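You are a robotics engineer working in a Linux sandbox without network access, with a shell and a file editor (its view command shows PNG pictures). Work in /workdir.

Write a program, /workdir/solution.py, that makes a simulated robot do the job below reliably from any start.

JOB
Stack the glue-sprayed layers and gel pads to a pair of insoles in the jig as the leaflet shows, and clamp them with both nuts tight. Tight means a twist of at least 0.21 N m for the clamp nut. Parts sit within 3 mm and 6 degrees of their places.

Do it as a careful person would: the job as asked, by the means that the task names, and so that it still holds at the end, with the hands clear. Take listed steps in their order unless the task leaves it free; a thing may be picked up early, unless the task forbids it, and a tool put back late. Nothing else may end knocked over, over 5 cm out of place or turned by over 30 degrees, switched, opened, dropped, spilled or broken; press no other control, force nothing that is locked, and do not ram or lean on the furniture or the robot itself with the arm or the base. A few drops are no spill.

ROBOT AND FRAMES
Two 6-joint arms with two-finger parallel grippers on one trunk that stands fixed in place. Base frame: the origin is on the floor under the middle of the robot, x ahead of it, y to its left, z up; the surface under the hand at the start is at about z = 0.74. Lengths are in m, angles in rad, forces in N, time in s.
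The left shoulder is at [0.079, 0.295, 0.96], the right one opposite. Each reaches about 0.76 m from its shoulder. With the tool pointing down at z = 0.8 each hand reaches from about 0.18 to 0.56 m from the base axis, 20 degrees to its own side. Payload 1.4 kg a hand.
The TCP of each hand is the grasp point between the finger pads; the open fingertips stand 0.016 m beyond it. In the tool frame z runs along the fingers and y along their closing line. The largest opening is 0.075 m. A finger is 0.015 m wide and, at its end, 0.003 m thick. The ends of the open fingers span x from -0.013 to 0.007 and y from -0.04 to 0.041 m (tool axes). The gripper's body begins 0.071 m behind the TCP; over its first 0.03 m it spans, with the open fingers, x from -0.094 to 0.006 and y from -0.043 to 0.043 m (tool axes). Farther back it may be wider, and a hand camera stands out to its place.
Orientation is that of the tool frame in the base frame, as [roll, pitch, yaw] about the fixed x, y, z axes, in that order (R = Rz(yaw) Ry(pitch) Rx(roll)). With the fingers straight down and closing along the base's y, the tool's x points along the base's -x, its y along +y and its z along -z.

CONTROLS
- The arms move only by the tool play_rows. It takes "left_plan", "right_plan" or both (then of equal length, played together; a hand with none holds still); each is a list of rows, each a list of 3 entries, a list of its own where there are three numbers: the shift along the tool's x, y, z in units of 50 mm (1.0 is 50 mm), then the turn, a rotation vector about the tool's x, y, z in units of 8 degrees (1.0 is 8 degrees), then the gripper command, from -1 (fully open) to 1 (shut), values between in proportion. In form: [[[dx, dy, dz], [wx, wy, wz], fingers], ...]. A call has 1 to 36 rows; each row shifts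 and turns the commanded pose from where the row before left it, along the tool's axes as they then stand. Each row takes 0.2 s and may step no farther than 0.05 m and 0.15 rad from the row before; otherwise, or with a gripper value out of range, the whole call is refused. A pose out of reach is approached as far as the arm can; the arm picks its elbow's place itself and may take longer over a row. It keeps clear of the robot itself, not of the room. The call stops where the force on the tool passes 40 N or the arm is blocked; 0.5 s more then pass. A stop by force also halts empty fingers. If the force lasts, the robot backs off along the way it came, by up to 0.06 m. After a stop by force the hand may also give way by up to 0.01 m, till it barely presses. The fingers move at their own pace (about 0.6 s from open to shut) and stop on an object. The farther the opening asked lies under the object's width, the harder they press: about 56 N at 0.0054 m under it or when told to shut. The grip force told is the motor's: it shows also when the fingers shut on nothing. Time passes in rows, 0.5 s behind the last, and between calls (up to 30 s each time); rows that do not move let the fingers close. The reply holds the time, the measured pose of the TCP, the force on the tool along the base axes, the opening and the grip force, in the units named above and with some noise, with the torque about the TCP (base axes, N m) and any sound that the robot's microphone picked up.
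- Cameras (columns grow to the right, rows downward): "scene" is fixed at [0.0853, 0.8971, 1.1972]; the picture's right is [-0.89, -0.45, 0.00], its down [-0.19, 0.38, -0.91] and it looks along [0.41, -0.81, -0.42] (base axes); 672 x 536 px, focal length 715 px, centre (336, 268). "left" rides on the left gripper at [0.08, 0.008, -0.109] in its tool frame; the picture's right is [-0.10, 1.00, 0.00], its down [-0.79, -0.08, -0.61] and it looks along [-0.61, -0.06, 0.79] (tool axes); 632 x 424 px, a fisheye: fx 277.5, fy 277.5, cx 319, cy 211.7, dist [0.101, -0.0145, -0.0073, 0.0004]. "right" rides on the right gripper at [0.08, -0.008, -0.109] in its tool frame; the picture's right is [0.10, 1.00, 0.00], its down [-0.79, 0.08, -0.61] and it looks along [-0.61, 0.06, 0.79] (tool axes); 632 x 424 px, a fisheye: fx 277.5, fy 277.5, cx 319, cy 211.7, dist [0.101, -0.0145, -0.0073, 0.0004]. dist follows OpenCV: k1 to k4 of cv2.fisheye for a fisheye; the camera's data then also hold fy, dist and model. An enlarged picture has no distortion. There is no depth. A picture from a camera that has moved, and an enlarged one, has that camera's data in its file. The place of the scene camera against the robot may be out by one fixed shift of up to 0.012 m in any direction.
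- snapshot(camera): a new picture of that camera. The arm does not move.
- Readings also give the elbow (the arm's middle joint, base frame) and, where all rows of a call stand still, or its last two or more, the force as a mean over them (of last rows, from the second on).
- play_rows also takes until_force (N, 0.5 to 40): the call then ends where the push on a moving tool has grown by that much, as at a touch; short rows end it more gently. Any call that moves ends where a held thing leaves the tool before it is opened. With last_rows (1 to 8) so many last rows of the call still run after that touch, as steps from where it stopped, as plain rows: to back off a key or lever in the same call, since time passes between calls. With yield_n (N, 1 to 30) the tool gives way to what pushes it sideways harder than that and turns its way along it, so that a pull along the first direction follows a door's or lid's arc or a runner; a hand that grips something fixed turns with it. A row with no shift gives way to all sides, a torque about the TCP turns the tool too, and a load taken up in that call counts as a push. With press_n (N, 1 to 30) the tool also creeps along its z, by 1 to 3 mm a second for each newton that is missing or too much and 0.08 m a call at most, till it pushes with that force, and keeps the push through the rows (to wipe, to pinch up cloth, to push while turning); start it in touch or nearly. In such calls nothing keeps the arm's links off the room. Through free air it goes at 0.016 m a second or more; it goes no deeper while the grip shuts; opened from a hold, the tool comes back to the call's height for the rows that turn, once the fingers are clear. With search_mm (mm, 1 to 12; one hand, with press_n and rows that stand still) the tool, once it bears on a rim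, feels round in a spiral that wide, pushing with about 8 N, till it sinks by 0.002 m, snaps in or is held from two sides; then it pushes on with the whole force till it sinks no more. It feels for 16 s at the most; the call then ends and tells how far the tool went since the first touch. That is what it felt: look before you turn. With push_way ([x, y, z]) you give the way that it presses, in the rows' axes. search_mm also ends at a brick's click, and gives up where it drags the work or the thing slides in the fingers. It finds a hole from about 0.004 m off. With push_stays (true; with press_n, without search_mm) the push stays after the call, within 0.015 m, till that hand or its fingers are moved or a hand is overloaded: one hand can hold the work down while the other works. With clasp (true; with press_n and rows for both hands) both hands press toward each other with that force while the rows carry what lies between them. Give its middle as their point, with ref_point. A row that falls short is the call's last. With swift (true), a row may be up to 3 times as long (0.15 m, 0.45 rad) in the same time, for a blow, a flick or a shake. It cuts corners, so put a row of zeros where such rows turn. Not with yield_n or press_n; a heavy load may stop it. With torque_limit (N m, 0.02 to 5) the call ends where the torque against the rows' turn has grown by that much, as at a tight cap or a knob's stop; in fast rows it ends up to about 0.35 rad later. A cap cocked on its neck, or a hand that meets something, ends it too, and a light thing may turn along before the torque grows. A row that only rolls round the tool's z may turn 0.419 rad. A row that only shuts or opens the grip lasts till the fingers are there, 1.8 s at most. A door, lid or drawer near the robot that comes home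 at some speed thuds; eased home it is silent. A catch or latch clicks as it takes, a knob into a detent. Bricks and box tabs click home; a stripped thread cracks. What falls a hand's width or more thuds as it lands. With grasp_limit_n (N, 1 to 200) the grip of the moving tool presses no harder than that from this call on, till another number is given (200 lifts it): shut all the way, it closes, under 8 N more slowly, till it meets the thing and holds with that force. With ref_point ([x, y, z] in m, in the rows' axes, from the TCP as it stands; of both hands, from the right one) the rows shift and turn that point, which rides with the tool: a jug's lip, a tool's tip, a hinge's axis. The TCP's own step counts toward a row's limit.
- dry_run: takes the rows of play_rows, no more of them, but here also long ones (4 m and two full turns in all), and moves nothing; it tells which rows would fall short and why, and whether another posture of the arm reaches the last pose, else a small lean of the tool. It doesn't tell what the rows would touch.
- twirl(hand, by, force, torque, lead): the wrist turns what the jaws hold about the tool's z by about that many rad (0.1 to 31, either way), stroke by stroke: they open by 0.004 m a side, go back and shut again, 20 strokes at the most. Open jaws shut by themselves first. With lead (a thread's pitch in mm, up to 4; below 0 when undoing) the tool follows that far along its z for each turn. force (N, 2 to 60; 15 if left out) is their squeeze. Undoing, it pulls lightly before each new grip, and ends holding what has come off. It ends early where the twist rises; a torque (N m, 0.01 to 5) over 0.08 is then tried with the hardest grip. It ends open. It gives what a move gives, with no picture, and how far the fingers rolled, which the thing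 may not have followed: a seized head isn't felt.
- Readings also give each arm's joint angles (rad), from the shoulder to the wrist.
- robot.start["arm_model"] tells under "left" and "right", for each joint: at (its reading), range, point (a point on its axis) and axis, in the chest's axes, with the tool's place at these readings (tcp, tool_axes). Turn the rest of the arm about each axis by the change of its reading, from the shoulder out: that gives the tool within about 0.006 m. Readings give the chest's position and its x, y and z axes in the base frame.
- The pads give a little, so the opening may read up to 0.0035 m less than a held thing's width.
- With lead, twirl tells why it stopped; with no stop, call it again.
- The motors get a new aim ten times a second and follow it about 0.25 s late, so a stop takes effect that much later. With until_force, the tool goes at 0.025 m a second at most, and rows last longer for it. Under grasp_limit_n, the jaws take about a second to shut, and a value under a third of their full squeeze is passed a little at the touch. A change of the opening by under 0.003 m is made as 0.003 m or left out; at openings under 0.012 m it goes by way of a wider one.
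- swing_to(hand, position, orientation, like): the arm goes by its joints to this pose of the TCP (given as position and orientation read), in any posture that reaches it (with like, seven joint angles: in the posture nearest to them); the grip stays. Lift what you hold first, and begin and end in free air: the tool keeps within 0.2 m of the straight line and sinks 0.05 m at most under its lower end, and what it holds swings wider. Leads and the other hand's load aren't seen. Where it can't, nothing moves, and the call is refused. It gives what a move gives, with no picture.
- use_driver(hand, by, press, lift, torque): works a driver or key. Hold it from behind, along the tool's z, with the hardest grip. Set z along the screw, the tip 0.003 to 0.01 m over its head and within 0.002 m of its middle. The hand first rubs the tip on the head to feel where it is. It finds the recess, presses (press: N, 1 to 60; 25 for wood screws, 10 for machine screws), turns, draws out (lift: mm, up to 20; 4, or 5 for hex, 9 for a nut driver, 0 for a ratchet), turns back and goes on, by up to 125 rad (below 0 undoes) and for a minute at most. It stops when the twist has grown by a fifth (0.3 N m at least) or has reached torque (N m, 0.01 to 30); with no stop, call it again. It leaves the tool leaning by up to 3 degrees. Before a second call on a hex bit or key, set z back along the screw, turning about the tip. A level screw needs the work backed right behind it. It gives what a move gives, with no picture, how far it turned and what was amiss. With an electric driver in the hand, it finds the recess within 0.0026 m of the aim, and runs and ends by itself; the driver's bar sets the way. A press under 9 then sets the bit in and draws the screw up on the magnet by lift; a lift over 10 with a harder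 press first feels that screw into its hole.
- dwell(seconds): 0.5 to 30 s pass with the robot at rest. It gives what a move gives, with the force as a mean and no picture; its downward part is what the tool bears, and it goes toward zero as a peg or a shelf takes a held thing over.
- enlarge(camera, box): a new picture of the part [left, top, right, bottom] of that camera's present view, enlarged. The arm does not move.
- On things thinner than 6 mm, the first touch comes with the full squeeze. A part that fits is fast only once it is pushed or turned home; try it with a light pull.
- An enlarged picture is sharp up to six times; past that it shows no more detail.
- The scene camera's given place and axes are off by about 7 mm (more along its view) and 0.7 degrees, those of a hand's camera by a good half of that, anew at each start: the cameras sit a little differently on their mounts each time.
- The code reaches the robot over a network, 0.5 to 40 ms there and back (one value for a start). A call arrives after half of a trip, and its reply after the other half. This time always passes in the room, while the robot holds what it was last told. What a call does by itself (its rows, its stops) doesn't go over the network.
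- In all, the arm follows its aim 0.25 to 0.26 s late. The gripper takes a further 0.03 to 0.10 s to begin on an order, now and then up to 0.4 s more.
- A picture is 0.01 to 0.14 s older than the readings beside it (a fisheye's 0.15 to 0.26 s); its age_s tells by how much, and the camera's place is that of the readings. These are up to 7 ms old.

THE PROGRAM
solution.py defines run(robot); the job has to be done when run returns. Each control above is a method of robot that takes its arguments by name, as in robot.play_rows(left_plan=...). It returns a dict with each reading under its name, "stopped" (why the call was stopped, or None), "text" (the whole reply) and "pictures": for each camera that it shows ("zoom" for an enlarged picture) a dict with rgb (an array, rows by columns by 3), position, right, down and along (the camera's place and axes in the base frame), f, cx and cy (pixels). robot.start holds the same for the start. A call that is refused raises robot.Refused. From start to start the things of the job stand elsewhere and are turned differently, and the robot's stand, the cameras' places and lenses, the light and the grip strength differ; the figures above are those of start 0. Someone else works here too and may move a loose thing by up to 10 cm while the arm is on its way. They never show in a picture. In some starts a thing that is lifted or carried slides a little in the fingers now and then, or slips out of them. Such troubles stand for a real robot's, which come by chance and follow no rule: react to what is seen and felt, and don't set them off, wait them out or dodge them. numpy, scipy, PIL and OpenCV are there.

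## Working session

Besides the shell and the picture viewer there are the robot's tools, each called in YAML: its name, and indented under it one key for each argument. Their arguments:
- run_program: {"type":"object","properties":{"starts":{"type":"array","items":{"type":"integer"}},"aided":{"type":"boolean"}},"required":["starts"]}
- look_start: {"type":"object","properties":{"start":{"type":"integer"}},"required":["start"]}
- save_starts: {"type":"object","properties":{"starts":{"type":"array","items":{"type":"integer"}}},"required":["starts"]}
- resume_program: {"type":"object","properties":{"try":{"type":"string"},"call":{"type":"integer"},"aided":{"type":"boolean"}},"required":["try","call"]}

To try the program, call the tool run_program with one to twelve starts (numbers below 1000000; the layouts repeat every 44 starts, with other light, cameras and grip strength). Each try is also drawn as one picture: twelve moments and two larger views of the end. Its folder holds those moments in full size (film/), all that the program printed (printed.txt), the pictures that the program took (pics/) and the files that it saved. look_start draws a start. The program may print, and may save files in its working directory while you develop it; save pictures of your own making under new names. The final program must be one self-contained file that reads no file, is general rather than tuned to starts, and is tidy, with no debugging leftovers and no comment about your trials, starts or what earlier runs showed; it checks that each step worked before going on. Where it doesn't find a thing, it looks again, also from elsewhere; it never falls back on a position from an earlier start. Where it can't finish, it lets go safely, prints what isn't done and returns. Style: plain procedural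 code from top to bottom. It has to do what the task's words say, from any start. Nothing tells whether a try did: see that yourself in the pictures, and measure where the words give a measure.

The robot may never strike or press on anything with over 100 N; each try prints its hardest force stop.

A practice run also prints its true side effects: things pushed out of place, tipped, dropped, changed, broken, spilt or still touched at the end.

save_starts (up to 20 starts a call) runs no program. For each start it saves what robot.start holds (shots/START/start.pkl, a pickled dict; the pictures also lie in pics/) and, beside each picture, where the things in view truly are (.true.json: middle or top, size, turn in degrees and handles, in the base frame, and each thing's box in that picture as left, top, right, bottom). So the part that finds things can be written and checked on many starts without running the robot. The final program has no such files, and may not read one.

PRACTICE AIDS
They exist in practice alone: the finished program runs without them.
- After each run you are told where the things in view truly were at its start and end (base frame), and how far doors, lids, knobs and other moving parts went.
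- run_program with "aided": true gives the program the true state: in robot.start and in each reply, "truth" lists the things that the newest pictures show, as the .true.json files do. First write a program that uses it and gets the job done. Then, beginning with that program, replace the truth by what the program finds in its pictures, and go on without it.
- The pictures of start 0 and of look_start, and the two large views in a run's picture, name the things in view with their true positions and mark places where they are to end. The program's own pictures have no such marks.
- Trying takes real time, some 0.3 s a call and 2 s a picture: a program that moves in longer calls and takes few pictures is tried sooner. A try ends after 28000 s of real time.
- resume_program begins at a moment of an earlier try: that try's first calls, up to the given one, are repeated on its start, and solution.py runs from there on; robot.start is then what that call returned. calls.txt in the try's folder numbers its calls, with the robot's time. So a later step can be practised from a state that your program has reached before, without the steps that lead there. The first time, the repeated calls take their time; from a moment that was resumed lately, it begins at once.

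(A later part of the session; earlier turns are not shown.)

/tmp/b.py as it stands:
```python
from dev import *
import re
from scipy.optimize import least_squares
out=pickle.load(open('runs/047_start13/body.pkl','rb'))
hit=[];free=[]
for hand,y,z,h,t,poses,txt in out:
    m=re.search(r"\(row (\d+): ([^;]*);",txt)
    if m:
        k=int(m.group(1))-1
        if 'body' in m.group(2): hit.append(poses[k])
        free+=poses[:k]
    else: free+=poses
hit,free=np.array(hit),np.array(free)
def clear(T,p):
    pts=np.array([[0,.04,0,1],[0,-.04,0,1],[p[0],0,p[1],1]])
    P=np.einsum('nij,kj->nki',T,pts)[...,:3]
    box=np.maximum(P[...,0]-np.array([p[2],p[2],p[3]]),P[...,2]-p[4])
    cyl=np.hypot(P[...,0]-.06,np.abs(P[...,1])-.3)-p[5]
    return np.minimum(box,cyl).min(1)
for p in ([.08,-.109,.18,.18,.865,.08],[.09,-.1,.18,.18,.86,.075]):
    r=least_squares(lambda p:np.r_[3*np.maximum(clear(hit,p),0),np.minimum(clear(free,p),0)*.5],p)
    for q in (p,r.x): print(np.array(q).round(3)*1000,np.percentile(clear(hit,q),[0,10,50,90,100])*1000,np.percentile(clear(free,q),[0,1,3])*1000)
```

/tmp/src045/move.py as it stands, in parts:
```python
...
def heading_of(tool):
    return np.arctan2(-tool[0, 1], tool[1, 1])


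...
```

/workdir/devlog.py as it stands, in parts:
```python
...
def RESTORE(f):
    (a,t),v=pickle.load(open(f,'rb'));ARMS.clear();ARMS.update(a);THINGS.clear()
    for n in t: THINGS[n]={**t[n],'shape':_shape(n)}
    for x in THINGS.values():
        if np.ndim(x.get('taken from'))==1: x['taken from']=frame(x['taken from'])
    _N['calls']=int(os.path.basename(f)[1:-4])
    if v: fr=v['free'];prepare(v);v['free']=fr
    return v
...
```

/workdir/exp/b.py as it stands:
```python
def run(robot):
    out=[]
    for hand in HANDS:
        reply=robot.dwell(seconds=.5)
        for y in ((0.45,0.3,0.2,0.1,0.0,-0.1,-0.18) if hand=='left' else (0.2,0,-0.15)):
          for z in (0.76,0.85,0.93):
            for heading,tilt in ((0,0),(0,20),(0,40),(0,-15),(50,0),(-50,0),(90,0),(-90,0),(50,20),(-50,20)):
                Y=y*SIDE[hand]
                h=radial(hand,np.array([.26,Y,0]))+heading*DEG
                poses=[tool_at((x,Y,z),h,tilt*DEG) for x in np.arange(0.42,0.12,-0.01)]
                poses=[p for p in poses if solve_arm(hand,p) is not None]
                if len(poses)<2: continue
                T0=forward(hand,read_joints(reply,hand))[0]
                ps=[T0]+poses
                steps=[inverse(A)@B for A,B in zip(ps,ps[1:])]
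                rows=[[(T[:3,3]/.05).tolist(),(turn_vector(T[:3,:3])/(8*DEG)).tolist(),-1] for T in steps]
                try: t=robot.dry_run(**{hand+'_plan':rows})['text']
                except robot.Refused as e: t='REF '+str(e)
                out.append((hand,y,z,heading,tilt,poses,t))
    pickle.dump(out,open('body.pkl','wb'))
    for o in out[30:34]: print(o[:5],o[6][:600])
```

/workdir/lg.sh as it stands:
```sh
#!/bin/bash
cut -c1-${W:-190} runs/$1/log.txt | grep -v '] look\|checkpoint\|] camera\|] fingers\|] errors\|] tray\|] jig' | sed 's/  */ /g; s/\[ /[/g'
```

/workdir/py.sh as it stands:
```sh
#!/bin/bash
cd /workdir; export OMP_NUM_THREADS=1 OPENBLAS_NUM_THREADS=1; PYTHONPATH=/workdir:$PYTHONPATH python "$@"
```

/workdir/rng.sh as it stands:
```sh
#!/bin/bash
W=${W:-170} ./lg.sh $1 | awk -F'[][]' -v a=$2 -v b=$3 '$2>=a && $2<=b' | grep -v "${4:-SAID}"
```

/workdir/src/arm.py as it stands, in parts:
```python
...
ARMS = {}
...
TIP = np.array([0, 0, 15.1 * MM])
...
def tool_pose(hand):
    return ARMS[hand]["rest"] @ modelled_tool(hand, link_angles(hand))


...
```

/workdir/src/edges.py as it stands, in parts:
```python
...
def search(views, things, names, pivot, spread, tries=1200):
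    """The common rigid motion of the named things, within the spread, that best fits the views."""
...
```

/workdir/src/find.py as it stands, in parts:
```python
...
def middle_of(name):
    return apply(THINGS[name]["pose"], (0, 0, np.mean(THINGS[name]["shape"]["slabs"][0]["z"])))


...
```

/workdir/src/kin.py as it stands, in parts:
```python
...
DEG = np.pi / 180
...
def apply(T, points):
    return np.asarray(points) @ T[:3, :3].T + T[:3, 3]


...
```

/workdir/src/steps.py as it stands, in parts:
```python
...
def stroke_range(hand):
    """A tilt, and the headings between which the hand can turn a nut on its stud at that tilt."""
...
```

```bash
cd /workdir && grep "MISHAP\|checkpoint" runs/046_start16/log.txt | cut -c1-110 | tail -16; ./rng.sh 046_start16 480 600 | cut -c1-160 | head -90
```

```text
[389] === checkpoint left ball clock 801.40 real 925 cpu 76
[410] === checkpoint right ball clock 842.20 real 967 cpu 79
[425] === checkpoint left cover clock 878.10 real 1005 cpu 80
[434] MISHAP the fingers missed the right cover
[454] MISHAP the fingers missed the right cover
[496] === checkpoint right cover clock 1032.30 real 1163 cpu 92
[515] === checkpoint left block clock 1076.30 real 1240 cpu 94
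[534] === checkpoint right block clock 1115.70 real 1325 cpu 95
[555] MISHAP the bar hasn't gone down over the stud
[558] MISHAP it found no way there; nothing moved
[578] === checkpoint bar clock 1206.30 real 1579 cpu 99
[586] MISHAP the fingers missed the left nut
[611] MISHAP the fingers missed the left nut
[670] MISHAP stopped in row 2 (left hand): the force on the tool passed its limit at 40 N (the readings are fr
[676] MISHAP the left nut isn't where it was
[706] === checkpoint end clock 1489.80 real 1870 cpu 153
[480] BEFORE right cover 127/1.00
[483] settled 2 [-0.0 2.2 1.1]
[484] GRIP right cover 48.10
[488] LOAD right cover 95/0.99 [1.5 -0.2 1.0 0.1 -0.4 -0.1] 48.10
[488] hover 0 [0.2 0.0 1.3 -0.6 0.5 -0.5] 0.79 -0.34
[490] LOAD right cover 96/0.96 [1.3 -0.2 1.1 -0.2 -0.1 -0.0] 48.10
[490] DOWN right cover [-1.8 0.0 -0.2 -0.7 -0.2 0.2] [22.1 21.6]
[490] centre [-1.8 0.0]
[491] centre [-1.2 0.5]
[492] centre [-0.6 1.3]
[496] PLACED right cover [0.5 -0.4 -0.0 -0.0 0.0 -0.0] 130/0.98
[496] TRUE right cover [0.409, 0.004, 0.771] 178.00 left board+1 1.2,52.1,15,0,1 | left foam+1 0.1,53.0,19,0,1 | left cover+1 0.2,52.0,23,-1,1 | heel+1 -66.6,45
[497] grasp left block 10.00 0.00
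[499] BEFORE left block 220/0.97
[501] settled 1 [0.1 0.1 1.1]
[502] GRIP left block 47.90
[506] LOAD left block 117/0.93 [2.0 0.1 1.6 -0.4 0.1 -0.5] 47.90
[506] hover 0 [-3.2 -5.6 3.8 -0.9 0.7 -0.7] -4.44 -6.07
[507] hover 1 [-0.5 -1.5 1.0 -0.3 0.2 -0.2] -1.21 -1.61
[508] hover 2 [1.1 0.7 -1.1 0.4 -0.4 -0.1] 0.80 0.66
[510] LOAD left block 114/0.95 [2.0 0.1 1.6 -0.3 0.1 -0.6] 47.90
[510] DOWN left block [-2.4 0.6 3.9 -0.0 -1.0 0.5] [30.5 27.3]
[510] centre [-2.4 0.6]
[511] centre [-1.4 0.2]
[512] centre [-1.0 0.1]
[515] PLACED left block [0.9 -1.2 -0.0 0.0 0.0 0.2] 217/0.96
[515] TRUE left block [0.409, 0.004, 0.771] 178.00 left board+1 1.2,52.1,15,0,1 | left foam+1 0.1,53.0,19,0,1 | left cover+1 0.2,52.0,23,-1,1 | left block+1 1.2
[516] grasp right block 2.00 0.00
[518] BEFORE right block 130/1.00
[520] settled 1 [0.7 1.3 -0.9]
[521] GRIP right block 48.50
[524] LOAD right block 90/1.00 [2.5 -0.5 -1.4 0.0 -0.2 -0.3] 48.50
[524] hover 0 [1.8 2.8 3.9 -0.5 0.6 -0.1] 2.88 2.75
[525] hover 1 [1.8 -1.3 -0.7 -0.2 -0.5 0.1] -1.43 -1.20
[526] hover 2 [0.5 0.1 -0.6 0.1 -0.1 -0.2] 0.45 0.00
[528] LOAD right block 90/0.98 [2.6 -0.5 -1.5 -0.2 -0.3 -0.3] 48.50
[528] DOWN right block [-1.6 -0.2 0.0 -0.6 0.1 0.0] [24.9 25.1]
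[528] centre [-1.6 -0.2]
[529] centre [-1.1 0.3]
[530] centre [-0.2 1.3]
[534] PLACED right block [-0.6 0.1 -0.0 0.0 -0.0 -0.0] 128/1.00
[534] TRUE right block [0.409, 0.004, 0.771] 178.00 left board+1 1.2,52.1,15,0,1 | left foam+1 0.1,53.0,19,0,1 | left cover+1 0.2,52.0,23,-1,1 | left block+1 1.
[534] grasp bar 12.00 0.00
[536] BEFORE bar 192/0.86
[539] settled 2 [-2.7 1.5 -1.5]
[540] GRIP bar 21.70
[544] LOAD bar 139/0.94 [-3.5 0.1 0.2 0.0 -1.0 0.0] 21.70
[545] WATCH bar:184/0.74 [1.1 -0.1 -1.3 1.1 0.6 -0.2]
[547] LOAD bar 140/0.94 [-4.5 0.0 0.2 0.0 -0.6 0.0] 21.70
[548] WATCH bar:191/0.82 [1.3 -0.2 -1.1 1.1 0.1 -0.1]
[549] settled 1 [-0.3 0.7 -0.9]
[550] slip [-4.4 -1.3 0.1 14.1 -14.1 -89.4]
[551] slip [-1.6 -1.2 1.1 14.2 -14.3 -89.2]
[552] slip [-0.6 -2.2 1.6 2.1 -2.3 -90.1]
[553] slip [-0.9 -1.4 1.1 2.0 -2.1 -90.1]
[554] wiggle [3.5 -5.8 26.0 1.9 -0.0 -0.5]
[555] wiggle [0.9 -6.1 27.0 1.5 -0.1 -0.8]
[555] MISHAP the bar hasn't gone down over the stud
[558] MISHAP it found no way there; nothing moved
[565] LOAD bar 143/0.96 [-6.0 0.2 1.1 0.0 -0.7 0.0] 21.70
[566] WATCH bar:222/0.74 [1.4 -0.5 -1.3 0.7 -0.7 -1.9]
[568] LOAD bar 140/0.96 [-6.6 0.1 1.1 0.0 -0.5 0.0] 21.70
[569] WATCH bar:227/0.73 [1.5 -0.5 -1.3 1.0 -1.2 -2.0]
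[569] settled 0 [0.9 -0.1 0.0]
[570] slip [-4.4 -0.7 -0.5 13.8 -14.1 -89.3]
[571] slip [0.4 -1.1 -3.8 14.3 -14.3 -89.7]
[572] slip [0.4 -1.2 -4.6 0.8 -1.3 -90.5]
[573] slip [0.1 -1.2 -14.9 0.6 -1.4 -90.3]
[574] wiggle [2.9 -1.2 2.9 1.2 -0.2 -0.4]
[575] wiggle [3.0 -0.3 1.1 1.2 -0.4 -0.5]
[578] PLACED bar [0.1 0.5 2.4 0.5 0.8 0.2] [1.1 3.6] 255/0.80
[578] TRUE bar [0.409, 0.004, 0.771] 178.00 left board+1 1.2,52.1,15,0,1 | left foam+1 0.1,53.0,19,0,1 | left cover+1 0.2,52.0,23,-1,1 | left block+1 1.2,51.1,3
[581] BEFORE left nut 125/0.98
[584] settled 2 [-1.4 1.7 -0.7]
[585] GRIP left nut 12.90
[586] MISHAP the fingers missed the left nut
[590] seed left nut 0.56 0.77 [367 278] 1.64
[596] EXAMINE left nut (0.60 0.55) [1.3 -0.2 -3.1] 0.63 281 0.56 [370 271 11.9] lean 49.28 69.40
[598] seed left nut 0.57 0.70 [365 278] 1.44
```

```bash
cd /workdir && cat >> /tmp/b.py <<'EOF'
print()
def clear(T,p):
    pts=np.array([[0,.03,0,1],[0,-.03,0,1],[.08,0,-.109,1],[p[0],0,p[1],1]])
    P=np.einsum('nij,kj->nki',T,pts)[...,:3]
    box=np.linalg.norm(np.maximum(np.abs(P)-p[2:5],0),axis=-1)-.03
    cyl=np.hypot(P[...,0]-.06,np.abs(P[...,1])-.3)-p[5]
    return np.minimum(box,cyl).min(1)
for p in ([-.08,-.085,.15,.38,.83,.08],):
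    r=least_squares(lambda p:np.r_[3*np.maximum(clear(hit,p),0),np.minimum(clear(free,p),0)*.5],p)
    for q in (p,r.x): print(np.array(q).round(3)*1000,np.percentile(clear(hit,q),[0,10,50,90,100])*1000,np.percentile(clear(free,q),[0,1,3])*1000)
c=clear(hit,r.x)
for k in np.argsort(-c)[:8]: print(c[k]*1000,hit[k][:3,3],heading_of(hit[k])/DEG,np.arccos(-hit[k][2,2])/DEG)
EOF
./py.sh /tmp/b.py | tail -11;  ./rng.sh 046_start16 600 707 'seed' | cut -c1-160 | head -50; grep "TRUE left nut\|STOOD" runs/046_start16/log.txt | cut -c1-200
```

```text
[-80. -85. 150. 380. 830.  80.] [-50.    -12.551  -0.     21.604  39.426] [-40.     -3.078   7.96 ]
[-116.  128.  165.  430.  822.   89.] [-58.695 -27.915  -4.236   1.703  10.733] [-48.695 -30.     -8.376]
10.733042932913328 [ 0.14 -0.2   0.93] -23.434948822922017 19.999999999999993
5.057115887893426 [0.23 0.1  0.76] -94.99999999999999 8.537736462515939e-07
5.057115887893426 [0.23 0.1  0.76] -94.99999999999999 20.00000000000001
4.173508811406101 [0.13 0.2  0.93] 23.434948822922017 19.999999999999993
4.173508811406101 [ 0.13 -0.2   0.93] -23.434948822922017 0.0
3.564420700005719 [0.26 0.2  0.93] -26.565051177077983 40.00000000000001
3.564420700005719 [ 0.26 -0.2   0.93] 26.565051177077983 40.00000000000001
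3.061637541659834 [0.25 0.2  0.76] -116.56505117707799 0.0
[604] EXAMINE left nut (0.60 0.54) [1.2 -0.4 -2.4] 0.68 281 0.61 [370 271 11.1] lean 48.86 107.79
[604] nut grasp -62.51 45.00 48.86
[606] BEFORE left nut 133/0.68
[609] settled 2 [-0.9 -1.5 -0.1]
[610] GRIP left nut 8.20
[611] MISHAP the fingers missed the left nut
[621] EXAMINE left nut (0.53 0.53) [0.5 -0.6 -2.1] 0.57 273 0.58 [373 270 2.2] lean 0.54 -11.57
[621] level 0.57 [2.0]
[629] EXAMINE left nut (0.53 0.53) [0.6 -1.0 -1.9] 0.53 272 0.57 [373 270 2.0] lean 0.45 -11.60
[629] level 0.51 [0.5]
[637] EXAMINE left nut (0.52 0.53) [0.0 0.1 4.3] 0.56 266 0.48 [373 269 0.0] lean 4.56 168.46
[637] level 0.51 [-0.2]
[645] EXAMINE left nut (0.53 0.53) [0.4 0.4 1.0] 0.60 273 0.54 [372 269 -0.3] lean 2.58 138.57
[645] level 0.58 [-0.2]
[651] EXAMINE left nut (0.07 0.04) [-11.7 3.0 12.7] 0.41 329 0.39 [279 441 54.1] lean 72.76 -58.99
[659] EXAMINE left nut (0.53 0.53) [0.1 0.5 1.5] 0.58 272 0.47 [372 268 -0.6] lean 2.67 -42.11
[659] level 0.57 [-1.0]
[661] BEFORE left nut 128/0.98
[669] settled 6 [2.3 8.6 5.1]
[670] SAID (stopped in row 2 (left hand): the force on the tool passed its limit at 40 N (the readings are from after the stop); the commanded pose is now the m
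[670] MISHAP stopped in row 2 (left hand): the force on the tool passed its limit at 40 N (the readings are from after the stop); the commanded pose is now the 
[672] SAID (heard: thud)
[676] BEFORE left nut 105/0.24
[676] MISHAP the left nut isn't where it was
[690] EXAMINE left nut (0.05 0.05) [1.8 -5.1 2.2] 0.34 253 0.40 [341 28.4 32.8] lean 95.44 -13.66
[702] EXAMINE left nut (0.07 0.01) [11.3 -4.8 -8.3] 0.38 219 0.30 [325 110 76.7] lean 81.59 90.93
[702] UNFINISHED the left nut isn't found
[35] TRUE left nut [0.576, 0.01, 0.772] 176.00 
[55] STOOD right nut 134/0.95 [1.5 -0.8 0.0]
```

```bash
cd /workdir && cat sv.py; ls runs/046_start16/st | awk '{printf "%s ", $0}' | tr ' ' '\n' | grep '^v' | tail -50 | tr '\n' ' '; ./py.sh sv.py 046_start16 2 1 581 596 606 668
```

```text
from dev import *
import dev
run=sys.argv[1];run=run if '/' in run else glob.glob('runs/*'+run)[-1]
cols,scale=int(sys.argv[2]),float(sys.argv[3]);ims=[]
for a in sys.argv[4:]:
    raw=a.endswith('r');k=int(a.rstrip('r'))
    v=RESTORE(f'{run}/st/v{k:03d}.pkl');m=cv2.resize((255*(v['rgb']/255)**0.75).astype('u1'),None,fx=scale,fy=scale,interpolation=cv2.INTER_CUBIC) if raw else overlay(v,None,scale)
    cv2.putText(m,str(k),(5,20),0,0.7,(255,255,0),2);ims.append(m)
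save('a.png',tile(ims,cols))
v568.pkl v569.pkl v578.pkl v581.pkl v590.pkl v592.pkl v595.pkl v596.pkl v598.pkl v600.pkl v603.pkl v604.pkl v606.pkl v615.pkl v617.pkl v620.pkl v621.pkl v623.pkl v625.pkl v628.pkl v629.pkl v631.pkl v633.pkl v636.pkl v637.pkl v639.pkl v641.pkl v644.pkl v645.pkl v647.pkl v650.pkl v651.pkl v653.pkl v655.pkl v658.pkl v659.pkl v661.pkl v676.pkl v680.pkl v682.pkl v684.pkl v686.pkl v689.pkl v690.pkl v692.pkl v694.pkl v696.pkl v698.pkl v701.pkl v702.pkl Traceback (most recent call last):
  File "/workdir/sv.py", line 7, in <module>
    v=RESTORE(f'{run}/st/v{k:03d}.pkl');m=cv2.resize((255*(v['rgb']/255)**0.75).astype('u1'),None,fx=scale,fy=scale,interpolation=cv2.INTER_CUBIC) if raw else overlay(v,None,scale)
  File "<string>", line 35, in RESTORE
FileNotFoundError: [Errno 2] No such file or directory: 'runs/046_start16/st/v668.pkl'
```

```bash
cd /workdir && ./rng.sh 046_start16 20 36 | cut -c1-150; ./py.sh sv.py 046_start16 3 0.7 581 595r 596r 620r 621r 661; ls runs/046_start16/film
```

```text
[29] seed left nut 0.55 0.90 [391 284] 1.65
[29] seed left nut 0.07 0.33 [439 87.9] -2.05
[29] seed left nut 0.07 0.24 [439 53.9] -2.45
[29] seed left nut 0.07 0.29 [435 15.9] -2.47
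[35] EXAMINE left nut (0.54 0.55) [-0.2 0.5 4.1] 0.94 273 1.00 [389 282 9.4] lean 0.15 -0.05
[35] level 0.95 [9.4 0.4 -7.6]
[35] TRUE left nut [0.576, 0.01, 0.772] 176.00 
00_0s.png
01_42s.png
02_105s.png
03_160s.png
04_235s.png
05_336s.png
06_521s.png
07_722s.png
08_892s.png
09_1044s.png
10_1290s.png
11_1490s.png
```

View /workdir/pics/a.png

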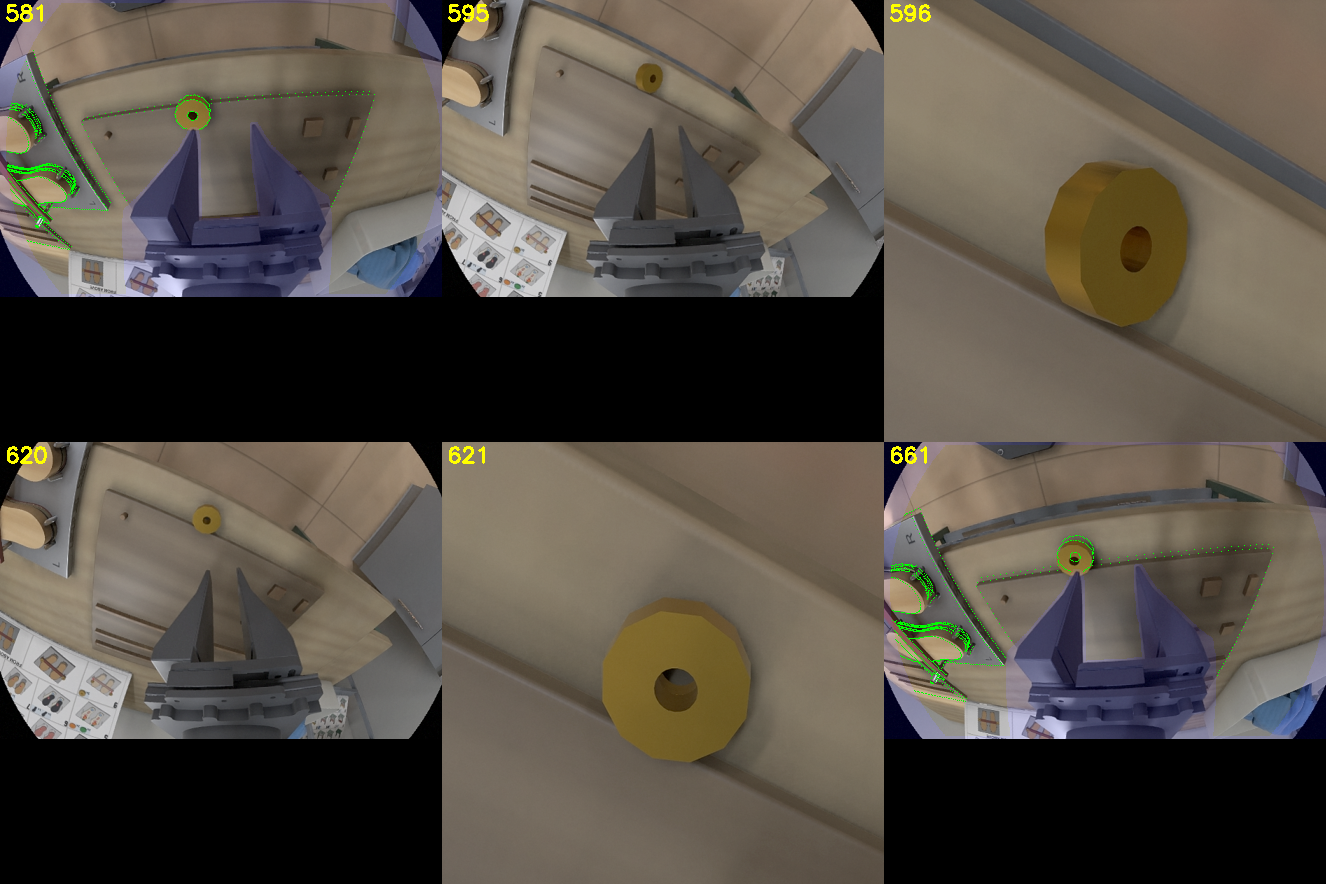

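```bash
cd /workdir && grep "^\[5[5-8][0-9]\]" runs/046_start16/log.txt | grep "look left\|SAID\|camera" | cut -c1-200; grep "^\[66[0-9]\]" runs/046_start16/log.txt | cut -c1-150; sed -n '579,587p' runs/046_start16/calls.txt | cut -c1-250; cat > /tmp/a.py <<'EOF'
from dev import *
for k in (581,661):
    v=RESTORE('runs/046_start16/st/v%d.pkl'%k)
    print(middle_of('left nut')*1000, apply(tool_pose('left'),TIP)*1000, heading_of(tool_pose('left'))/DEG, np.arccos(-tool_pose('left')[2,2])/DEG, ARMS['left']['command']-ARMS['left']['joints'],ARMS['left']['joints'], stroke_range('left'))
EOF
./py.sh /tmp/a.py
```

```text
[552] SAID (right hand out of reach, approached as far as the arm can: row 7 (row 7: the arm would meet the other arm; short by 0.003 m and 0.035 rad))
[555] SAID (right hand out of reach, approached as far as the arm can: row 8 (row 8: the arm would meet the other arm; short by 0.016 m and 0.035 rad))
[558] SAID (left hand out of reach, approached as far as the arm can: row 1 (row 1: the arm would meet the other arm; short by 0.004 m and 0.017 rad))
[566] look left [-2.5 -1.0 3.3 1.7 9.3 -0.8] Ltray:144/0.99 Lboard:47/0.96 Lfoam:44/0.66 Lcover:45/0.80 Lblock:80/0.85 Rboard:91/0.90 Rfoam:93/0.95 Rcover:95/0.92 Rblock:168/0.92 jig:428/0.69 Lnut:142
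[569] look left [-2.6 -0.8 3.2 1.3 8.3 -1.2] Ltray:144/0.99 Lboard:45/0.91 Lfoam:44/0.70 Lcover:54/0.85 Lblock:88/0.83 Rboard:93/0.91 Rfoam:95/0.94 Rcover:98/0.92 Rblock:171/0.95 jig:415/0.69 Lnut:142
[578] camera right 0.77 [-2.6 -0.1 2.2 -1.5 11.1 10.1]
[581] look left [-0.3 -5.0 1.8 6.7 -3.1 -3.9] Ltray:113/0.96 Lboard:131/0.85 Lfoam:128/0.70 Lcover:130/0.84 Rboard:42/0.71 Rcover:38/0.71 jig:309/0.67 Lnut:125/0.98 ODD Lblock:154/0.34 Rfoam:36/0.33 R
[661] look left [-0.4 -4.2 2.1 13.4 2.6 -1.0] Ltray:116/0.96 Lboard:130/0.80 Lfoam:132/0.61 Lcover:133/0.89 Rboard:47/0.81 Rcover:57/0.65 jig:324/0.66
[661] BEFORE left nut 128/0.98
[669] settled 6 [2.3 8.6 5.1]
579 1211.5 s play_rows
580 1216.2 s play_rows
581 1216.6 s snapshot
582 1219.3 s play_rows
583 1220.5 s play_rows
584 1221.6 s play_rows
585 1222.9 s play_rows
586 1224.3 s play_rows
587 1225.8 s dwell
[389.045 280.128 759.5  ] [397.624 304.803 782.29 ] -1.99358797174503 1.7055472965110983 [-0.049 -0.008  0.05  -0.026 -0.011  0.026] [-0.01   0.645  0.158 -0.736  0.05  -0.029] (np.float64(0.0), np.float64(-2.5345064697244526), np.float64(0.7816191090647736))
[372.274 269.696 750.5  ] [384.809 294.034 768.923] -4.317190790968467 1.2750460221137299 [-0.061 -0.01   0.047 -0.025 -0.02   0.029] [-0.041  0.633  0.243 -0.81   0.033 -0.043] (np.float64(0.0), np.float64(-2.540198215295386), np.float64(0.7759273634938404))
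```

```bash
cd /workdir && for s in runs/04[3-6]_*; do [ -f $s/log.txt ] && awk -v s=$s '/\] GRIP/{g=$0} /MISHAP.*left the tool/{print s, g, $5,$6}' $s/log.txt; done | cut -c6-; cat src/shapes.py | sed -n 1,134p
```

```text
045_start0 [434] GRIP right block 47.90 row 7
045_start12 [442] GRIP right heel 26.90 row 6
045_start2 [110] GRIP right board 47.40 row 7
045_start2 [822] GRIP rod 33.30 row 7
045_start2 [842] GRIP rod 30.00 row 6
045_start2 [860] GRIP rod 30.00 row 7
045_start2 [880] GRIP rod 30.00 row 6
045_start2 [898] GRIP rod 30.30 row 6
045_start2 [929] GRIP rod 30.30 row 7
045_start2 [951] GRIP rod 30.00 row 7
045_start8 [697] GRIP rod 29.90 row 7
045_start8 [716] GRIP rod 29.00 row 8
045_start8 [747] GRIP rod 30.20 row 3
045_start8 [747] GRIP rod 30.20 row 1
046_start1 [111] GRIP right board 46.90 row 8
046_start1 [193] GRIP right board 43.90 row 1
046_start1 [242] GRIP right board 47.90 row 3
046_start12 [106] GRIP left board 47.90 row 9
046_start12 [120] GRIP left board 47.90 row 18
046_start12 [136] GRIP left board 48.30 row 11
046_start12 [185] GRIP right board 47.60 row 10
046_start12 [221] GRIP right board 48.30 row 4
046_start15 [223] GRIP right heel 27.00 row 25
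046_start20 [500] GRIP left toe 18.90 row 22
046_start27 [92] GRIP left board 47.40 row 7
046_start6 [470] GRIP bar 21.30 row 18


# ---------------------------------------------------------------- shapes of the kit (mm, for the left foot)

TABLE = 0.7395
SOLE = np.array([[-95.75, -6.01], [-94.35, -14.82], [-89.33, -22.34], [-82.32, -28.01], [-72.84, -31.49], [-60.52, -32.11], [-47.26, -30.32], [-31.86, -27.45], [-17.52, -25.88], [-4.23, -26.48], [11.13, -29.01], [26.37, -32.23], [41.92, -34.8], [54.08, -34.83], [66.03, -32.26], [79.62, -26.82], [87.69, -21.31], [92.92, -14.42], [95.44, -6.1], [95.4, 2.84], [91.32, 12.08], [84.45, 19.16], [74.53, 25.97], [63.47, 30.89], [50.5, 34.09], [37.17, 35.12], [23.85, 34.18], [8.45, 31.37], [-7.78, 27.25], [-23.94, 23.0], [-40.35, 19.73], [-54.8, 18.44], [-70.33, 16.86], [-81.02, 13.5], [-89.22, 7.59], [-93.7, 1.43]])
CUT_OUTS = {"heel": (-66.37, -7.36), "arch": (-14.38, -0.15), "ball": (35.64, 0.56), "toe": (72.68, -1.5)}
PAD_SIZE = {"heel": (28, 28), "arch": (42, 16), "ball": (32, 32), "toe": (20, 20)}
PAD_PLAY = 0.4
PAD_POSTS = {"heel": (-128.3, 119), "arch": (-196.3, 129), "ball": (-201.3, 79), "toe": (-131.3, 72)}
NEST = (0.2, 52.15)
LINE_OUT = -0.58
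PINS = np.array([(91.0, 70.8), (91.4, 29.1), (39.6, 91.25), (41.2, 13.3), (-91.5, 63.3), (-91.7, 27.2)])
STUD_Y, STUD_TOP, PLATE_TOP, PIN_TOP = 103.0, 63.6, 14.0, 34.0
TRAY_BOX = (-233.6, 101.4, -160.5, 149.1)
TRAY_TOP, RAIL_TOP, POST_TOP = 9.0, 17.0, 16.0
RAILS = (-51, 20, 60)
BAR_SIZE = (232, 21.6, 8)
BAR_HOLE = 10.0
NUT_WIDTH, NUT_HEIGHT, NUT_BORE, BOSS_WIDTH, BOSS_HEIGHT = 30, 16, 8.55, 18, 6
HEAD_MIDDLE = (NUT_HEIGHT + BOSS_HEIGHT) / 2 * MM
THICK = {"board": 3, "foam": 5, "cover": 3, "block": 14, "heel": 5, "arch": 5, "ball": 5, "toe": 5}
FINGER_BACK = [(5.57, 3.3, 11.62), (5.51, 5.74, -1.99), (5.68, 7.66, -13.19), (5.86, 10.0, -19.28),
               (5.49, 13.97, -27.95), (6.57, 18.17, -40.19), (8.74, 22.59, -54.3)]
FINGER_FRONT = [(4.0, -0.05, 13.74), (-5.18, -0.05, 13.67), (-10.68, -0.05, 7.78), (-18.2, -0.04, -0.7),
                (-33.61, 1.0, -17.88), (-45.81, 1.84, -31.28)]
FINGER_END = [(5.14, 0.12, 13.89), (5.69, 2.47, 14.28)]


def oval(x, y, length, width):
    angle = np.linspace(0, 2 * np.pi, 48, endpoint=False) + np.pi / 48
    return np.column_stack([x + width / 2 * np.cos(angle) + np.sign(np.cos(angle)) * (length - width) / 2,
                            y + width / 2 * np.sin(angle)])


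def box(x0, x1, y0, y1):
    return np.array([(x0, y0), (x1, y0), (x1, y1), (x0, y1)], float)


def mirrored(loop, side):
    return (np.asarray(loop, float) * [1, side])[::side]


def sole_loop():
    ring = np.vstack([SOLE, SOLE[:1]])
    way = np.r_[0, np.cumsum(np.linalg.norm(np.diff(ring, axis=0), axis=1))]
    return CubicSpline(way, ring, bc_type="periodic")(np.linspace(0, way[-1], 400, endpoint=False))


def grown(loop, by):
    return loop + by * unit(np.roll(loop, -1, 0) - np.roll(loop, 1, 0))[:, ::-1] * [1, -1]


def walk(loop, step):
    """Evenly spaced points (m) of a closed loop (mm) and its directions there."""
    ring = np.vstack([loop, loop[:1]])
    way = np.r_[0, np.cumsum(np.linalg.norm(np.diff(ring, axis=0), axis=1))]
    count = max(int(way[-1] / step), 24)
    at = (np.arange(count) + 0.5) * way[-1] / count
    before, here, after = [np.column_stack([np.interp(at + d, way, ring[:, 0]), np.interp(at + d, way, ring[:, 1]),
                                            0 * at]) for d in (-0.4, 0, 0.4)]
    return here * MM, unit(after - before)


def slab(loop, z0, z1, holes=(), step=3.0, blunt=0.1):
    """An upright prism: points of its rims, and a raster of its footprint for sight lines."""
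    rims = [walk(loop, step)] + [walk(hole[::-1], step) for hole in holes]
    corner = loop.min(0) - 2
    filled = np.zeros(((loop.max(0) + 2 - corner) * 4).astype(int)[::-1], np.uint8)
    for k, ring in enumerate([loop, *holes]):
        cv2.fillPoly(filled, [np.round((ring - corner) * 4).astype(np.int32)], int(k == 0))
    return {"points": np.vstack([r[0] for r in rims]), "along": np.vstack([r[1] for r in rims]),
            "z": (z0 * MM, z1 * MM), "corner": corner * MM, "blunt": blunt * MM,
            "depth": cv2.distanceTransform(filled, cv2.DIST_L2, 5) * MM / 4}


def shape(slabs, rods=(), lines=()):
    """rods: (x, y, radius, z0, z1) of upright pins; lines: (points, directions, whether printed) of other edges."""
    return {"slabs": slabs, "rods": np.reshape(rods, (-1, 5)) * MM, "lines": lines}


def part_shape(kind, side):
    if kind in PAD_SIZE:
        return shape([slab(oval(0, 0, *PAD_SIZE[kind]), 0, THICK[kind], step=1.5)])
    holes = [oval(*CUT_OUTS[pad], *np.add(PAD_SIZE[pad], 2 * PAD_PLAY)) for pad in PAD_SIZE] if kind == "foam" else []
    return shape([slab(mirrored(sole_loop(), side), 0, THICK[kind], [mirrored(hole, side) for hole in holes], 2.5)])


def tray_shape(side):
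    return shape([slab(mirrored(box(*TRAY_BOX), side), 0, TRAY_TOP - 0.8, step=8, blunt=1.0)])


def jig_shape():
    pins = [(x, y * side, 2.5, PLATE_TOP, PIN_TOP) for x, y in PINS for side in (1, -1)]
    studs = [(0, STUD_Y * side, 4, PLATE_TOP, STUD_TOP) for side in (1, -1)]
    outlines = [walk(mirrored(grown(sole_loop(), LINE_OUT) + NEST, side), 3.0) for side in (1, -1)]
    lines = [(points + [0, 0, PLATE_TOP * MM], along, True) for points, along in outlines]
    ends = [walk(oval(0, STUD_Y * side, 6, 6), 1.0) for side in (1, -1)]
    lines += [(points + [0, 0, STUD_TOP * MM], along, False) for points, along in ends]
    return shape([slab(box(-115, 115, -118, 118), 0, PLATE_TOP - 0.8, step=4, blunt=0.7)], pins + studs, lines)


def bar_shape():
    length, width, height = BAR_SIZE
    holes = [oval(STUD_Y * side, 0, BAR_HOLE, BAR_HOLE) for side in (1, -1)]
    return shape([slab(box(-length / 2, length / 2, -width / 2, width / 2), 0, height, holes, 2.5)])


def nut_shape():
    angle = (np.arange(12) + 0.5) * 30 * DEG
    head = NUT_WIDTH / 2 * np.column_stack([np.cos(angle), np.sin(angle)])
    return shape([slab(head, BOSS_HEIGHT, NUT_HEIGHT, [oval(0, 0, NUT_BORE, NUT_BORE)], 1.2),
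                  slab(oval(0, 0, BOSS_WIDTH, BOSS_WIDTH), 0, BOSS_HEIGHT + 3, step=1.2)])


def fingers_shape(width):
    """The outlines of both fingers as the hand's camera sees them, in the tool frame."""
    lines = []
    for side in (1, -1):
        for corners in (FINGER_BACK, FINGER_FRONT, FINGER_END):
            corners = (np.array(corners) * MM + [0, width / 2, 0]) * [1, side, 1]
            lines += [(np.linspace(a, b, 13)[1::2], np.tile(unit(b - a), (6, 1)), False)
                      for a, b in zip(corners, corners[1:])]
    return shape([], lines=lines)


def tray_place(kind, side):
    """Where a part belongs on its tray, in the tray's frame."""
    if kind in PAD_POSTS:
        x, y = PAD_POSTS[kind]
        return flat(x * MM, y * side * MM, POST_TOP * MM)
    if kind == "block":
        return flat(-162.4 * MM, -55.4 * side * MM, TRAY_TOP * MM, side * np.pi / 2)
    return flat(0, {"board": -0.1, "foam": 0, "cover": 0.1}[kind] * side, RAIL_TOP * MM)
```

```bash
cd /workdir && for s in runs/04[56]_*; do awk -v s=$s '/\] grasp .* board/{t=$5} /\] settled/{m=$0; sub(/.*settled [0-9]/,"",m)} /\] GRIP .* board/{if(!seen[$3]++){g=$3" "$5; mm=m; want=1}} want&&/LOAD|MISHAP/{x=$0; sub(/^[^ ]* /,"",x); print s, t, g, mm, substr(x,1,70); want=0}' $s/log.txt; done | cut -c6- | sed 's/LOAD [a-z]* board//' | sort -k2 -n
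```

```text
045_start13 0.00 left 48.00  [0.9 -0.3 1.1]  113/0.85 [0.2 -0.1 0.8 -0.8 -0.1 -0.3] 47.60
046_start15 0.00 left 47.80  [1.5 -0.2 1.1]  87/0.98 [0.7 -0.0 2.1 -0.7 0.3 -1.0] 47.80
046_start20 0.00 left 48.60  [-1.3 2.4 -0.8]  81/0.91 [-1.1 -0.2 -0.7 1.1 -0.6 -1.7] 47.70
046_start20 0.00 right 47.70  [0.7 -2.1 0.8]  84/0.99 [-1.4 0.0 0.4 0.5 -0.3 0.5] 47.70
045_start0 2.00 left 48.30  [3.0 -0.9 0.1]  115/0.72 [0.3 0.3 -5.0 -1.2 0.6 0.3] 48.30
045_start13 2.00 right 48.00  [0.9 0.4 0.4]  120/0.81 [1.1 0.1 1.2 -0.9 0.2 0.2] 48.00
045_start21 2.00 left 48.00  [-0.9 0.5 -0.4]  117/0.83 [-1.5 -0.1 -0.4 -0.4 -0.3 0.4] 48.00
046_start0 2.00 left 39.40  [2.4 -0.5 -1.2] MISHAP the fingers missed the left board
045_start4 4.00 right 47.70  [0.5 -0.7 0.7]  119/0.89 [-0.8 0.0 0.6 0.5 0.0 1.5] 47.70
045_start8 4.00 right 47.60  [-3.9 -2.2 0.4]  118/0.99 [-2.6 0.1 2.4 -0.3 -0.7 1.9] 47.60
046_start13 4.00 left 48.00  [0.1 -0.6 1.3]  116/0.93 [-0.4 -0.1 0.9 -0.6 0.0 -0.3] 47.60
046_start15 4.00 right 47.80  [0.7 1.5 0.3]  102/0.90 [0.8 0.2 1.5 1.1 -0.2 1.2] 47.80
045_start4 6.00 left 47.70  [-1.2 0.8 -0.8]  118/0.94 [-0.7 -0.0 -0.9 0.3 -0.1 -1.5] 47.70
045_start8 6.00 left 47.80  [-1.8 -0.2 0.1]  118/0.76 [-2.3 -0.5 -1.6 -0.1 -0.1 -0.1] 47.60
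046_start13 6.00 right 48.00  [-0.9 -1.0 -0.7]  99/0.97 [-2.9 0.2 -0.5 0.5 -0.5 0.1] 48.00
045_start0 10.00 right 47.80  [-1.5 -0.4 -1.9]  118/0.96 [-2.2 0.1 -0.9 0.2 -0.2 -0.1] 47.90
045_start12 10.00 right 47.60  [2.7 0.7 0.6]  119/0.89 [1.7 -0.0 0.1 0.5 0.0 1.5] 47.60
045_start21 10.00 right 48.00  [-1.8 -0.6 -1.5]  120/0.93 [-2.7 0.2 -0.2 -0.4 -0.1 -0.1] 48.00
046_start0 10.00 right 47.40  [1.0 -1.2 -0.1]  117/0.94 [-0.7 0.1 0.1 0.9 0.1 1.5] 47.60
046_start12 10.00 right 47.60  [1.7 -0.1 1.0] MISHAP stopped in row 10 (right hand): the held thing left the tool; t
045_start6 12.00 right 47.80  [0.4 -1.6 -0.4]  126/0.92 [-2.8 0.1 -1.4 -0.4 -0.3 0.4] 47.80
046_start6 12.00 right 47.90  [-0.3 -0.7 0.1]  121/0.70 [-2.8 0.4 -7.1 0.7 0.0 0.6] 47.80
045_start1 14.00 right 47.50  [-0.6 -1.8 -0.5]  117/0.97 [-0.8 0.0 0.5 0.1 -0.7 1.4] 47.50
045_start7 14.00 left 47.70  [-0.4 0.0 -0.3]  120/0.93 [-1.0 -0.0 0.9 -0.2 -0.2 -1.0] 47.70
045_start7 14.00 right 47.70  [1.1 -0.5 -0.3]  117/0.97 [0.1 -0.0 -0.2 1.0 -0.2 1.5] 47.70
046_start1 14.00 right 46.90  [1.7 -2.3 -0.9] MISHAP stopped in row 8 (right hand): the held thing left the tool; th
046_start27 14.00 right 47.70  [0.1 -0.3 -0.1]  121/0.95 [-0.1 -0.1 0.6 0.4 -0.4 1.7] 47.70
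046_start7 14.00 left 47.70  [0.2 -1.1 0.3]  120/0.95 [-0.5 -0.0 0.9 -0.8 -0.4 -1.3] 47.70
046_start7 14.00 right 47.70  [0.7 -0.1 -0.4]  117/0.96 [-0.5 -0.0 -0.3 0.3 -0.2 1.3] 47.70
045_start1 16.00 left 47.90  [1.2 0.5 -0.2]  121/0.98 [0.5 -0.2 -0.3 -1.3 -0.0 -1.3] 47.90
045_start12 16.00 left 47.60  [0.7 -0.1 1.5]  123/1.00 [1.2 -0.3 1.3 -1.0 -0.0 -1.2] 47.60
045_start2 16.00 right 47.40  [1.0 -1.1 1.2] MISHAP stopped in row 7 (right hand): the held thing left the tool; th
046_start1 16.00 left 47.50  [1.1 -2.0 1.1]  122/0.98 [1.9 -0.1 1.2 -0.6 0.2 -0.4] 47.50
046_start12 16.00 left 47.90  [-3.6 0.7 0.7] MISHAP stopped in row 9 (left hand): the held thing left the tool; the
046_start16 18.00 left 47.50  [2.1 -1.0 1.8]  122/0.98 [2.5 -0.1 1.2 -0.4 0.6 -0.3] 47.50
046_start16 18.00 right 47.70  [2.2 -0.1 0.2]  122/0.93 [2.1 -0.0 -0.1 0.1 0.5 1.2] 47.70
045_start2 20.00 left 47.70  [-0.2 0.5 -4.9]  123/0.88 [-1.0 -0.2 -2.2 -1.0 -0.5 -0.4] 47.70
045_start6 20.00 left 47.80  [-0.0 0.2 -0.8]  121/0.98 [-1.6 -0.1 -2.2 -0.1 -0.1 -0.5] 47.80
046_start6 20.00 left 47.40  [2.4 -2.4 1.4]  122/0.94 [1.5 -0.1 0.2 -1.2 0.2 -1.1] 47.40
046_start27 22.00 left 47.40  [0.5 -1.8 1.0] MISHAP stopped in row 7 (left hand): the held thing left the tool; the
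045_start17 28.00 right 47.20  [1.3 -0.1 1.0]  123/0.97 [2.2 -0.0 1.8 -0.3 0.1 0.6] 47.20
046_start17 28.00 right 47.60  [-0.1 2.2 0.9]  121/0.98 [0.7 -0.1 1.4 0.2 -0.3 0.9] 47.60
046_start33 28.00 right 47.60  [-0.8 1.5 0.9]  123/1.00 [-0.7 0.1 1.5 0.1 -0.6 0.6] 47.60
045_start18 30.00 left 47.50  [0.9 0.9 0.9]  122/0.98 [0.1 -0.2 0.7 -0.1 -0.4 -0.3] 47.50
045_start17 32.00 left 47.60  [0.8 -0.8 -0.1]  123/0.97 [0.9 -0.0 -0.1 0.4 0.2 -0.6] 47.40
045_start18 32.00 right 47.50  [-0.0 0.8 0.1]  128/0.96 [0.6 0.2 0.2 0.0 0.4 0.1] 47.50
046_start17 32.00 left 47.60  [-0.2 0.6 -1.4]  116/0.97 [-2.8 -0.1 -0.9 -0.3 0.4 -1.6] 47.60
046_start33 38.00 left 47.60  [-0.7 -0.5 -0.6]  120/0.98 [-0.7 -0.2 -0.6 -0.1 -0.2 -0.1] 47.60
```

```bash
cd /workdir && cat > /tmp/sl.py <<'EOF'
import glob,re
for f in sorted(glob.glob('runs/04[3-6]_*/log.txt')):
    n=0;ev=[];last=None
    for l in open(f):
        if '] GRIP' in l and 'rod' not in l: n+=1;last=' '.join(l.split()[2:-1]);flag=0
        m=re.search(r'LOAD ([a-z ]+) \d+/([\d.]+) \[([^\]]*)\]',l)
        if m and not flag:
            v=[float(x) for x in m.group(3).split()]
            if (abs(v[2])>3.5 or abs(v[0])>4.8) and float(m.group(2))>.6: ev.append(f'#{n} {m.group(1)} slide {v[0]},{v[2]},{v[4]}');flag=1
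        if 'SAID' in l and 'left the tool' in l: ev.append(f'#{n} {last} OUT'+('(thud)' if 'thud' in l else ''))
    print(f[5:-8],n,ev[:4])
EOF
python /tmp/sl.py
```

```text
043_start22 3 []
044_start22 4 ['#2 bar slide -6.3,-1.2,0.5', '#3 bar slide -5.6,2.1,1.4']
045_start0 22 ['#3 left board slide 0.3,-5.0,0.6', '#18 right block OUT', '#20 bar slide 6.8,-3.8,-0.1']
045_start1 15 []
045_start12 13 ['#10 right heel slide 1.7,-6.3,-5.2', '#12 right heel OUT']
045_start13 13 []
045_start17 14 []
045_start18 22 ['#13 right toe slide -4.2,5.1,-2.4', '#22 right nut OUT']
045_start2 23 ['#1 bar slide 0.9,-4.4,-0.3', '#3 right board OUT', '#11 left toe slide -4.3,3.6,-3.1', '#23 right nut OUT']
045_start21 24 ['#8 right arch slide 0.8,3.9,-1.7', '#22 left nut slide 8.1,-4.4,1.3', '#24 right nut OUT', '#24 right nut OUT']
045_start4 21 ['#18 bar slide 7.7,-6.5,-0.2', '#21 right nut OUT', '#21 right nut OUT', '#21 right nut OUT']
045_start6 12 ['#2 bar slide 2.9,-4.1,-0.1', '#12 right toe slide -1.4,5.4,-24.0']
045_start7 22 ['#22 right nut OUT', '#22 right nut OUT', '#22 right nut OUT', '#22 right nut OUT']
045_start8 20 ['#18 bar slide 7.7,-3.3,0.7', '#20 right nut OUT', '#20 right nut OUT', '#20 right nut OUT']
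046_start0 23 ['#20 bar slide 9.0,-2.9,-1.8', '#23 right nut OUT', '#23 right nut OUT']
046_start1 6 ['#3 right board OUT', '#5 right board OUT', '#6 right board OUT']
046_start12 16 ['#3 left board OUT', '#4 left board OUT', '#5 left board OUT', '#7 right board OUT']
046_start13 17 []
046_start15 22 ['#10 right heel OUT', '#22 right nut OUT', '#22 right nut OUT', '#22 right nut OUT']
046_start16 26 ['#24 bar slide -6.0,1.1,-0.7']
046_start17 24 ['#9 left heel slide -6.0,-4.6,-0.7', '#24 right nut OUT', '#24 right nut OUT', '#24 right nut OUT']
046_start20 17 ['#17 left toe OUT(thud)']
046_start27 21 ['#2 left board OUT', '#21 right nut OUT', '#21 right nut OUT', '#21 right nut OUT']
046_start33 22 ['#22 right nut OUT', '#22 right nut OUT', '#22 right nut OUT']
046_start6 23 ['#4 right board slide -2.8,-7.1,0.0', '#19 bar OUT', '#23 right nut OUT', '#23 right nut OUT']
046_start7 20 ['#5 right foam slide 2.4,3.6,0.3', '#20 right nut OUT', '#20 right nut OUT']
```

```bash
cd /workdir && cat > /tmp/tr.py <<'EOF'
import glob,re,sys
for name in sys.argv[2:]:
  print(name)
  for f in sorted(glob.glob(f'runs/{sys.argv[1]}_*/log.txt')):
    seq=[];pl='';c=''
    for l in open(f):
        if '] centre' in l: cc=l.split('centre')[1].strip()
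        if 'PLACED '+name in l: v=l.split('[')[2].split(']')[0].split();pl=f'{v[0]},{v[1]},{v[5]}';c=cc
        m=re.search(name+r'[+-]1 (\S+)',l) if 'TRUE' in l else None
        if m and (not seq or seq[-1][1]!=m.group(1)): seq.append((' '.join(l.split()[2:4])[:7],m.group(1)))
    if seq: print(' ',f[9:-8],c,pl,' '.join(f'{a}:{b}' for a,b in (seq if len(seq)<3 else [seq[0],seq[-1]])))
EOF
python /tmp/tr.py 046 "right cover" "left cover" "right block" "right board"
```

```text
right cover
  start0 [-1.5 0.0] -0.8,0.1,-0.9 right c:0.1,-52.0,23,-1,0 left nu:1.1,-51.0,23,-2,0
  start13 [-1.0 -0.3] -1.6,-0.2,0.2 right c:-1.0,-53.0,23,0,0
  start15 [-0.5 0.9] -1.5,0.5,0.0 right c:0.0,-51.0,23,0,0 left nu:2.0,-50.0,23,-1,0
  start16 [-0.6 1.3] 0.5,-0.4,-0.0 right c:0.8,-52.0,22,0,1 right b:0.8,-52.0,21,0,1
  start17 [-0.7 -0.4] -0.2,-0.8,-0.3 right c:-0.1,-53.0,23,0,0 left nu:0.9,-51.0,23,-1,0
  start27 [0.5 -0.1] -0.0,0.0,0.4 right c:1.9,-53.0,23,1,0 left nu:2.9,-50.0,23,-2,0
  start33 [-0.7 -0.5] -1.8,-0.1,0.2 right c:-1.1,-53.0,23,0,0 left nu:2.9,-50.0,23,-2,0
  start6 [-1.2 -0.1] -0.0,-0.5,-0.1 right c:1.9,-52.0,23,0,0 left nu:1.9,-51.0,23,-1,0
  start7 [0.3 -0.4] -0.4,-0.7,-0.2 right c:0.0,-53.0,23,0,0 left nu:1.9,-51.0,23,-1,0
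left cover
  start0 [-0.8 -0.2] -2.3,0.1,-0.1 left co:-0.1,52.0,23,0,0 left bl:0.9,51.0,23,0,0
  start13 [-2.0 0.2] -0.4,0.2,-0.1 left co:0.0,52.0,23,0,0
  start15 [-0.4 0.0] -1.4,0.7,-0.0 left co:0.0,53.0,23,0,0 left nu:1.0,53.0,23,0,0
  start16 [-0.8 -0.7] -1.2,-0.5,-0.4 left co:0.2,52.0,23,-1,1
  start17 [-1.2 -0.1] 0.2,1.2,-0.6 left co:1.1,53.0,23,0,0 left nu:1.1,54.0,23,0,0
  start27 [1.2 0.2] -0.2,0.2,0.2 left co:1.1,52.0,23,1,0 left nu:1.1,52.0,23,1,0
  start33 [-0.7 0.6] -0.9,0.7,0.4 left co:-0.9,53.0,23,0,0 left nu:-0.9,53.0,23,0,0
  start6 [-0.3 0.2] -0.3,-0.3,-0.4 left co:1.1,51.0,23,0,0 left nu:0.1,52.0,23,0,0
  start7 [0.4 0.1] 0.1,0.5,0.0 left co:1.0,52.0,23,0,0 right n:1.1,52.0,23,0,0
right block
  start0 [-0.9 0.4] -1.6,0.2,0.2 right b:-0.9,-53.0,32,0,0 left nu:0.1,-53.0,32,1,0
  start13 [-0.9 -0.3] -0.7,-1.4,-0.0 right b:0.0,-53.0,32,0,0
  start15 [-1.6 0.3] -1.5,0.6,0.3 right b:-1.0,-51.0,32,1,0 left nu:1.0,-52.0,32,1,0
  start16 [-0.2 1.3] -0.6,0.1,-0.0 right b:-0.2,-52.0,30,0,1
  start17 [-1.1 0.2] -0.1,0.6,0.0 right b:0.9,-52.0,32,1,0 left nu:1.9,-52.0,32,2,0
  start27 [-1.4 -0.0] -0.2,-1.3,0.1 right b:-0.1,-53.0,32,0,0 left nu:1.9,-53.0,32,2,0
  start33 [-0.9 0.8] -0.6,0.9,0.0 right b:-1.1,-52.0,32,0,0 left nu:1.9,-54.0,32,1,0
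  start6 [-1.5 -0.8] -0.7,-0.0,-0.1 right b:0.9,-52.0,32,0,0 left nu:0.9,-51.0,32,0,0
  start7 [-0.1 -0.5] -0.4,-0.4,-0.0 right b:-1.0,-53.0,32,0,0 right n:1.9,-52.0,32,1,0
right board
  start0 [-1.3 -0.1] -1.5,-0.0,-0.3 right b:1.1,-53.0,15,0,0 right n:0.1,-54.0,15,0,0
  start13 [-0.9 -0.5] -1.4,-0.3,0.1 right b:-1.0,-52.0,15,0,0 right t:-1.0,-52.0,15,0,0
  start15 [-1.0 0.1] -1.6,0.1,-0.0 right b:-1.0,-51.0,15,0,0 right n:0.0,-52.0,15,1,0
  start16 [-1.1 -0.1] 0.5,-0.8,0.0 right b:-0.2,-52.0,14,0,1 right h:1.8,-53.0,14,0,1
  start17 [0.6 0.8] -0.6,0.2,0.1 right b:0.9,-51.0,15,0,0 left nu:0.9,-51.0,15,1,0
  start20 [-0.9 -0.1] -0.3,-0.2,-0.5 right b:-0.9,-53.0,14,-1,1 right a:0.2,-52.0,14,-1,1
  start27 [0.1 -1.0] -0.7,-0.4,-0.3 right b:1.9,-54.0,15,1,0 left nu:1.9,-52.0,15,1,0
  start33 [0.2 0.8] -1.0,0.6,0.4 right b:-0.1,-52.0,15,0,0 left nu:1.9,-51.0,15,0,0
  start6 [-2.1 -0.6] -2.3,-0.8,-0.2 right b:-0.1,-53.0,15,0,0 left nu:-1.1,-53.0,15,-1,0
  start7 [-0.6 -0.9] -0.7,-0.2,-0.2 right b:0.0,-53.0,15,0,0 right n:0.9,-53.0,15,0,0
```

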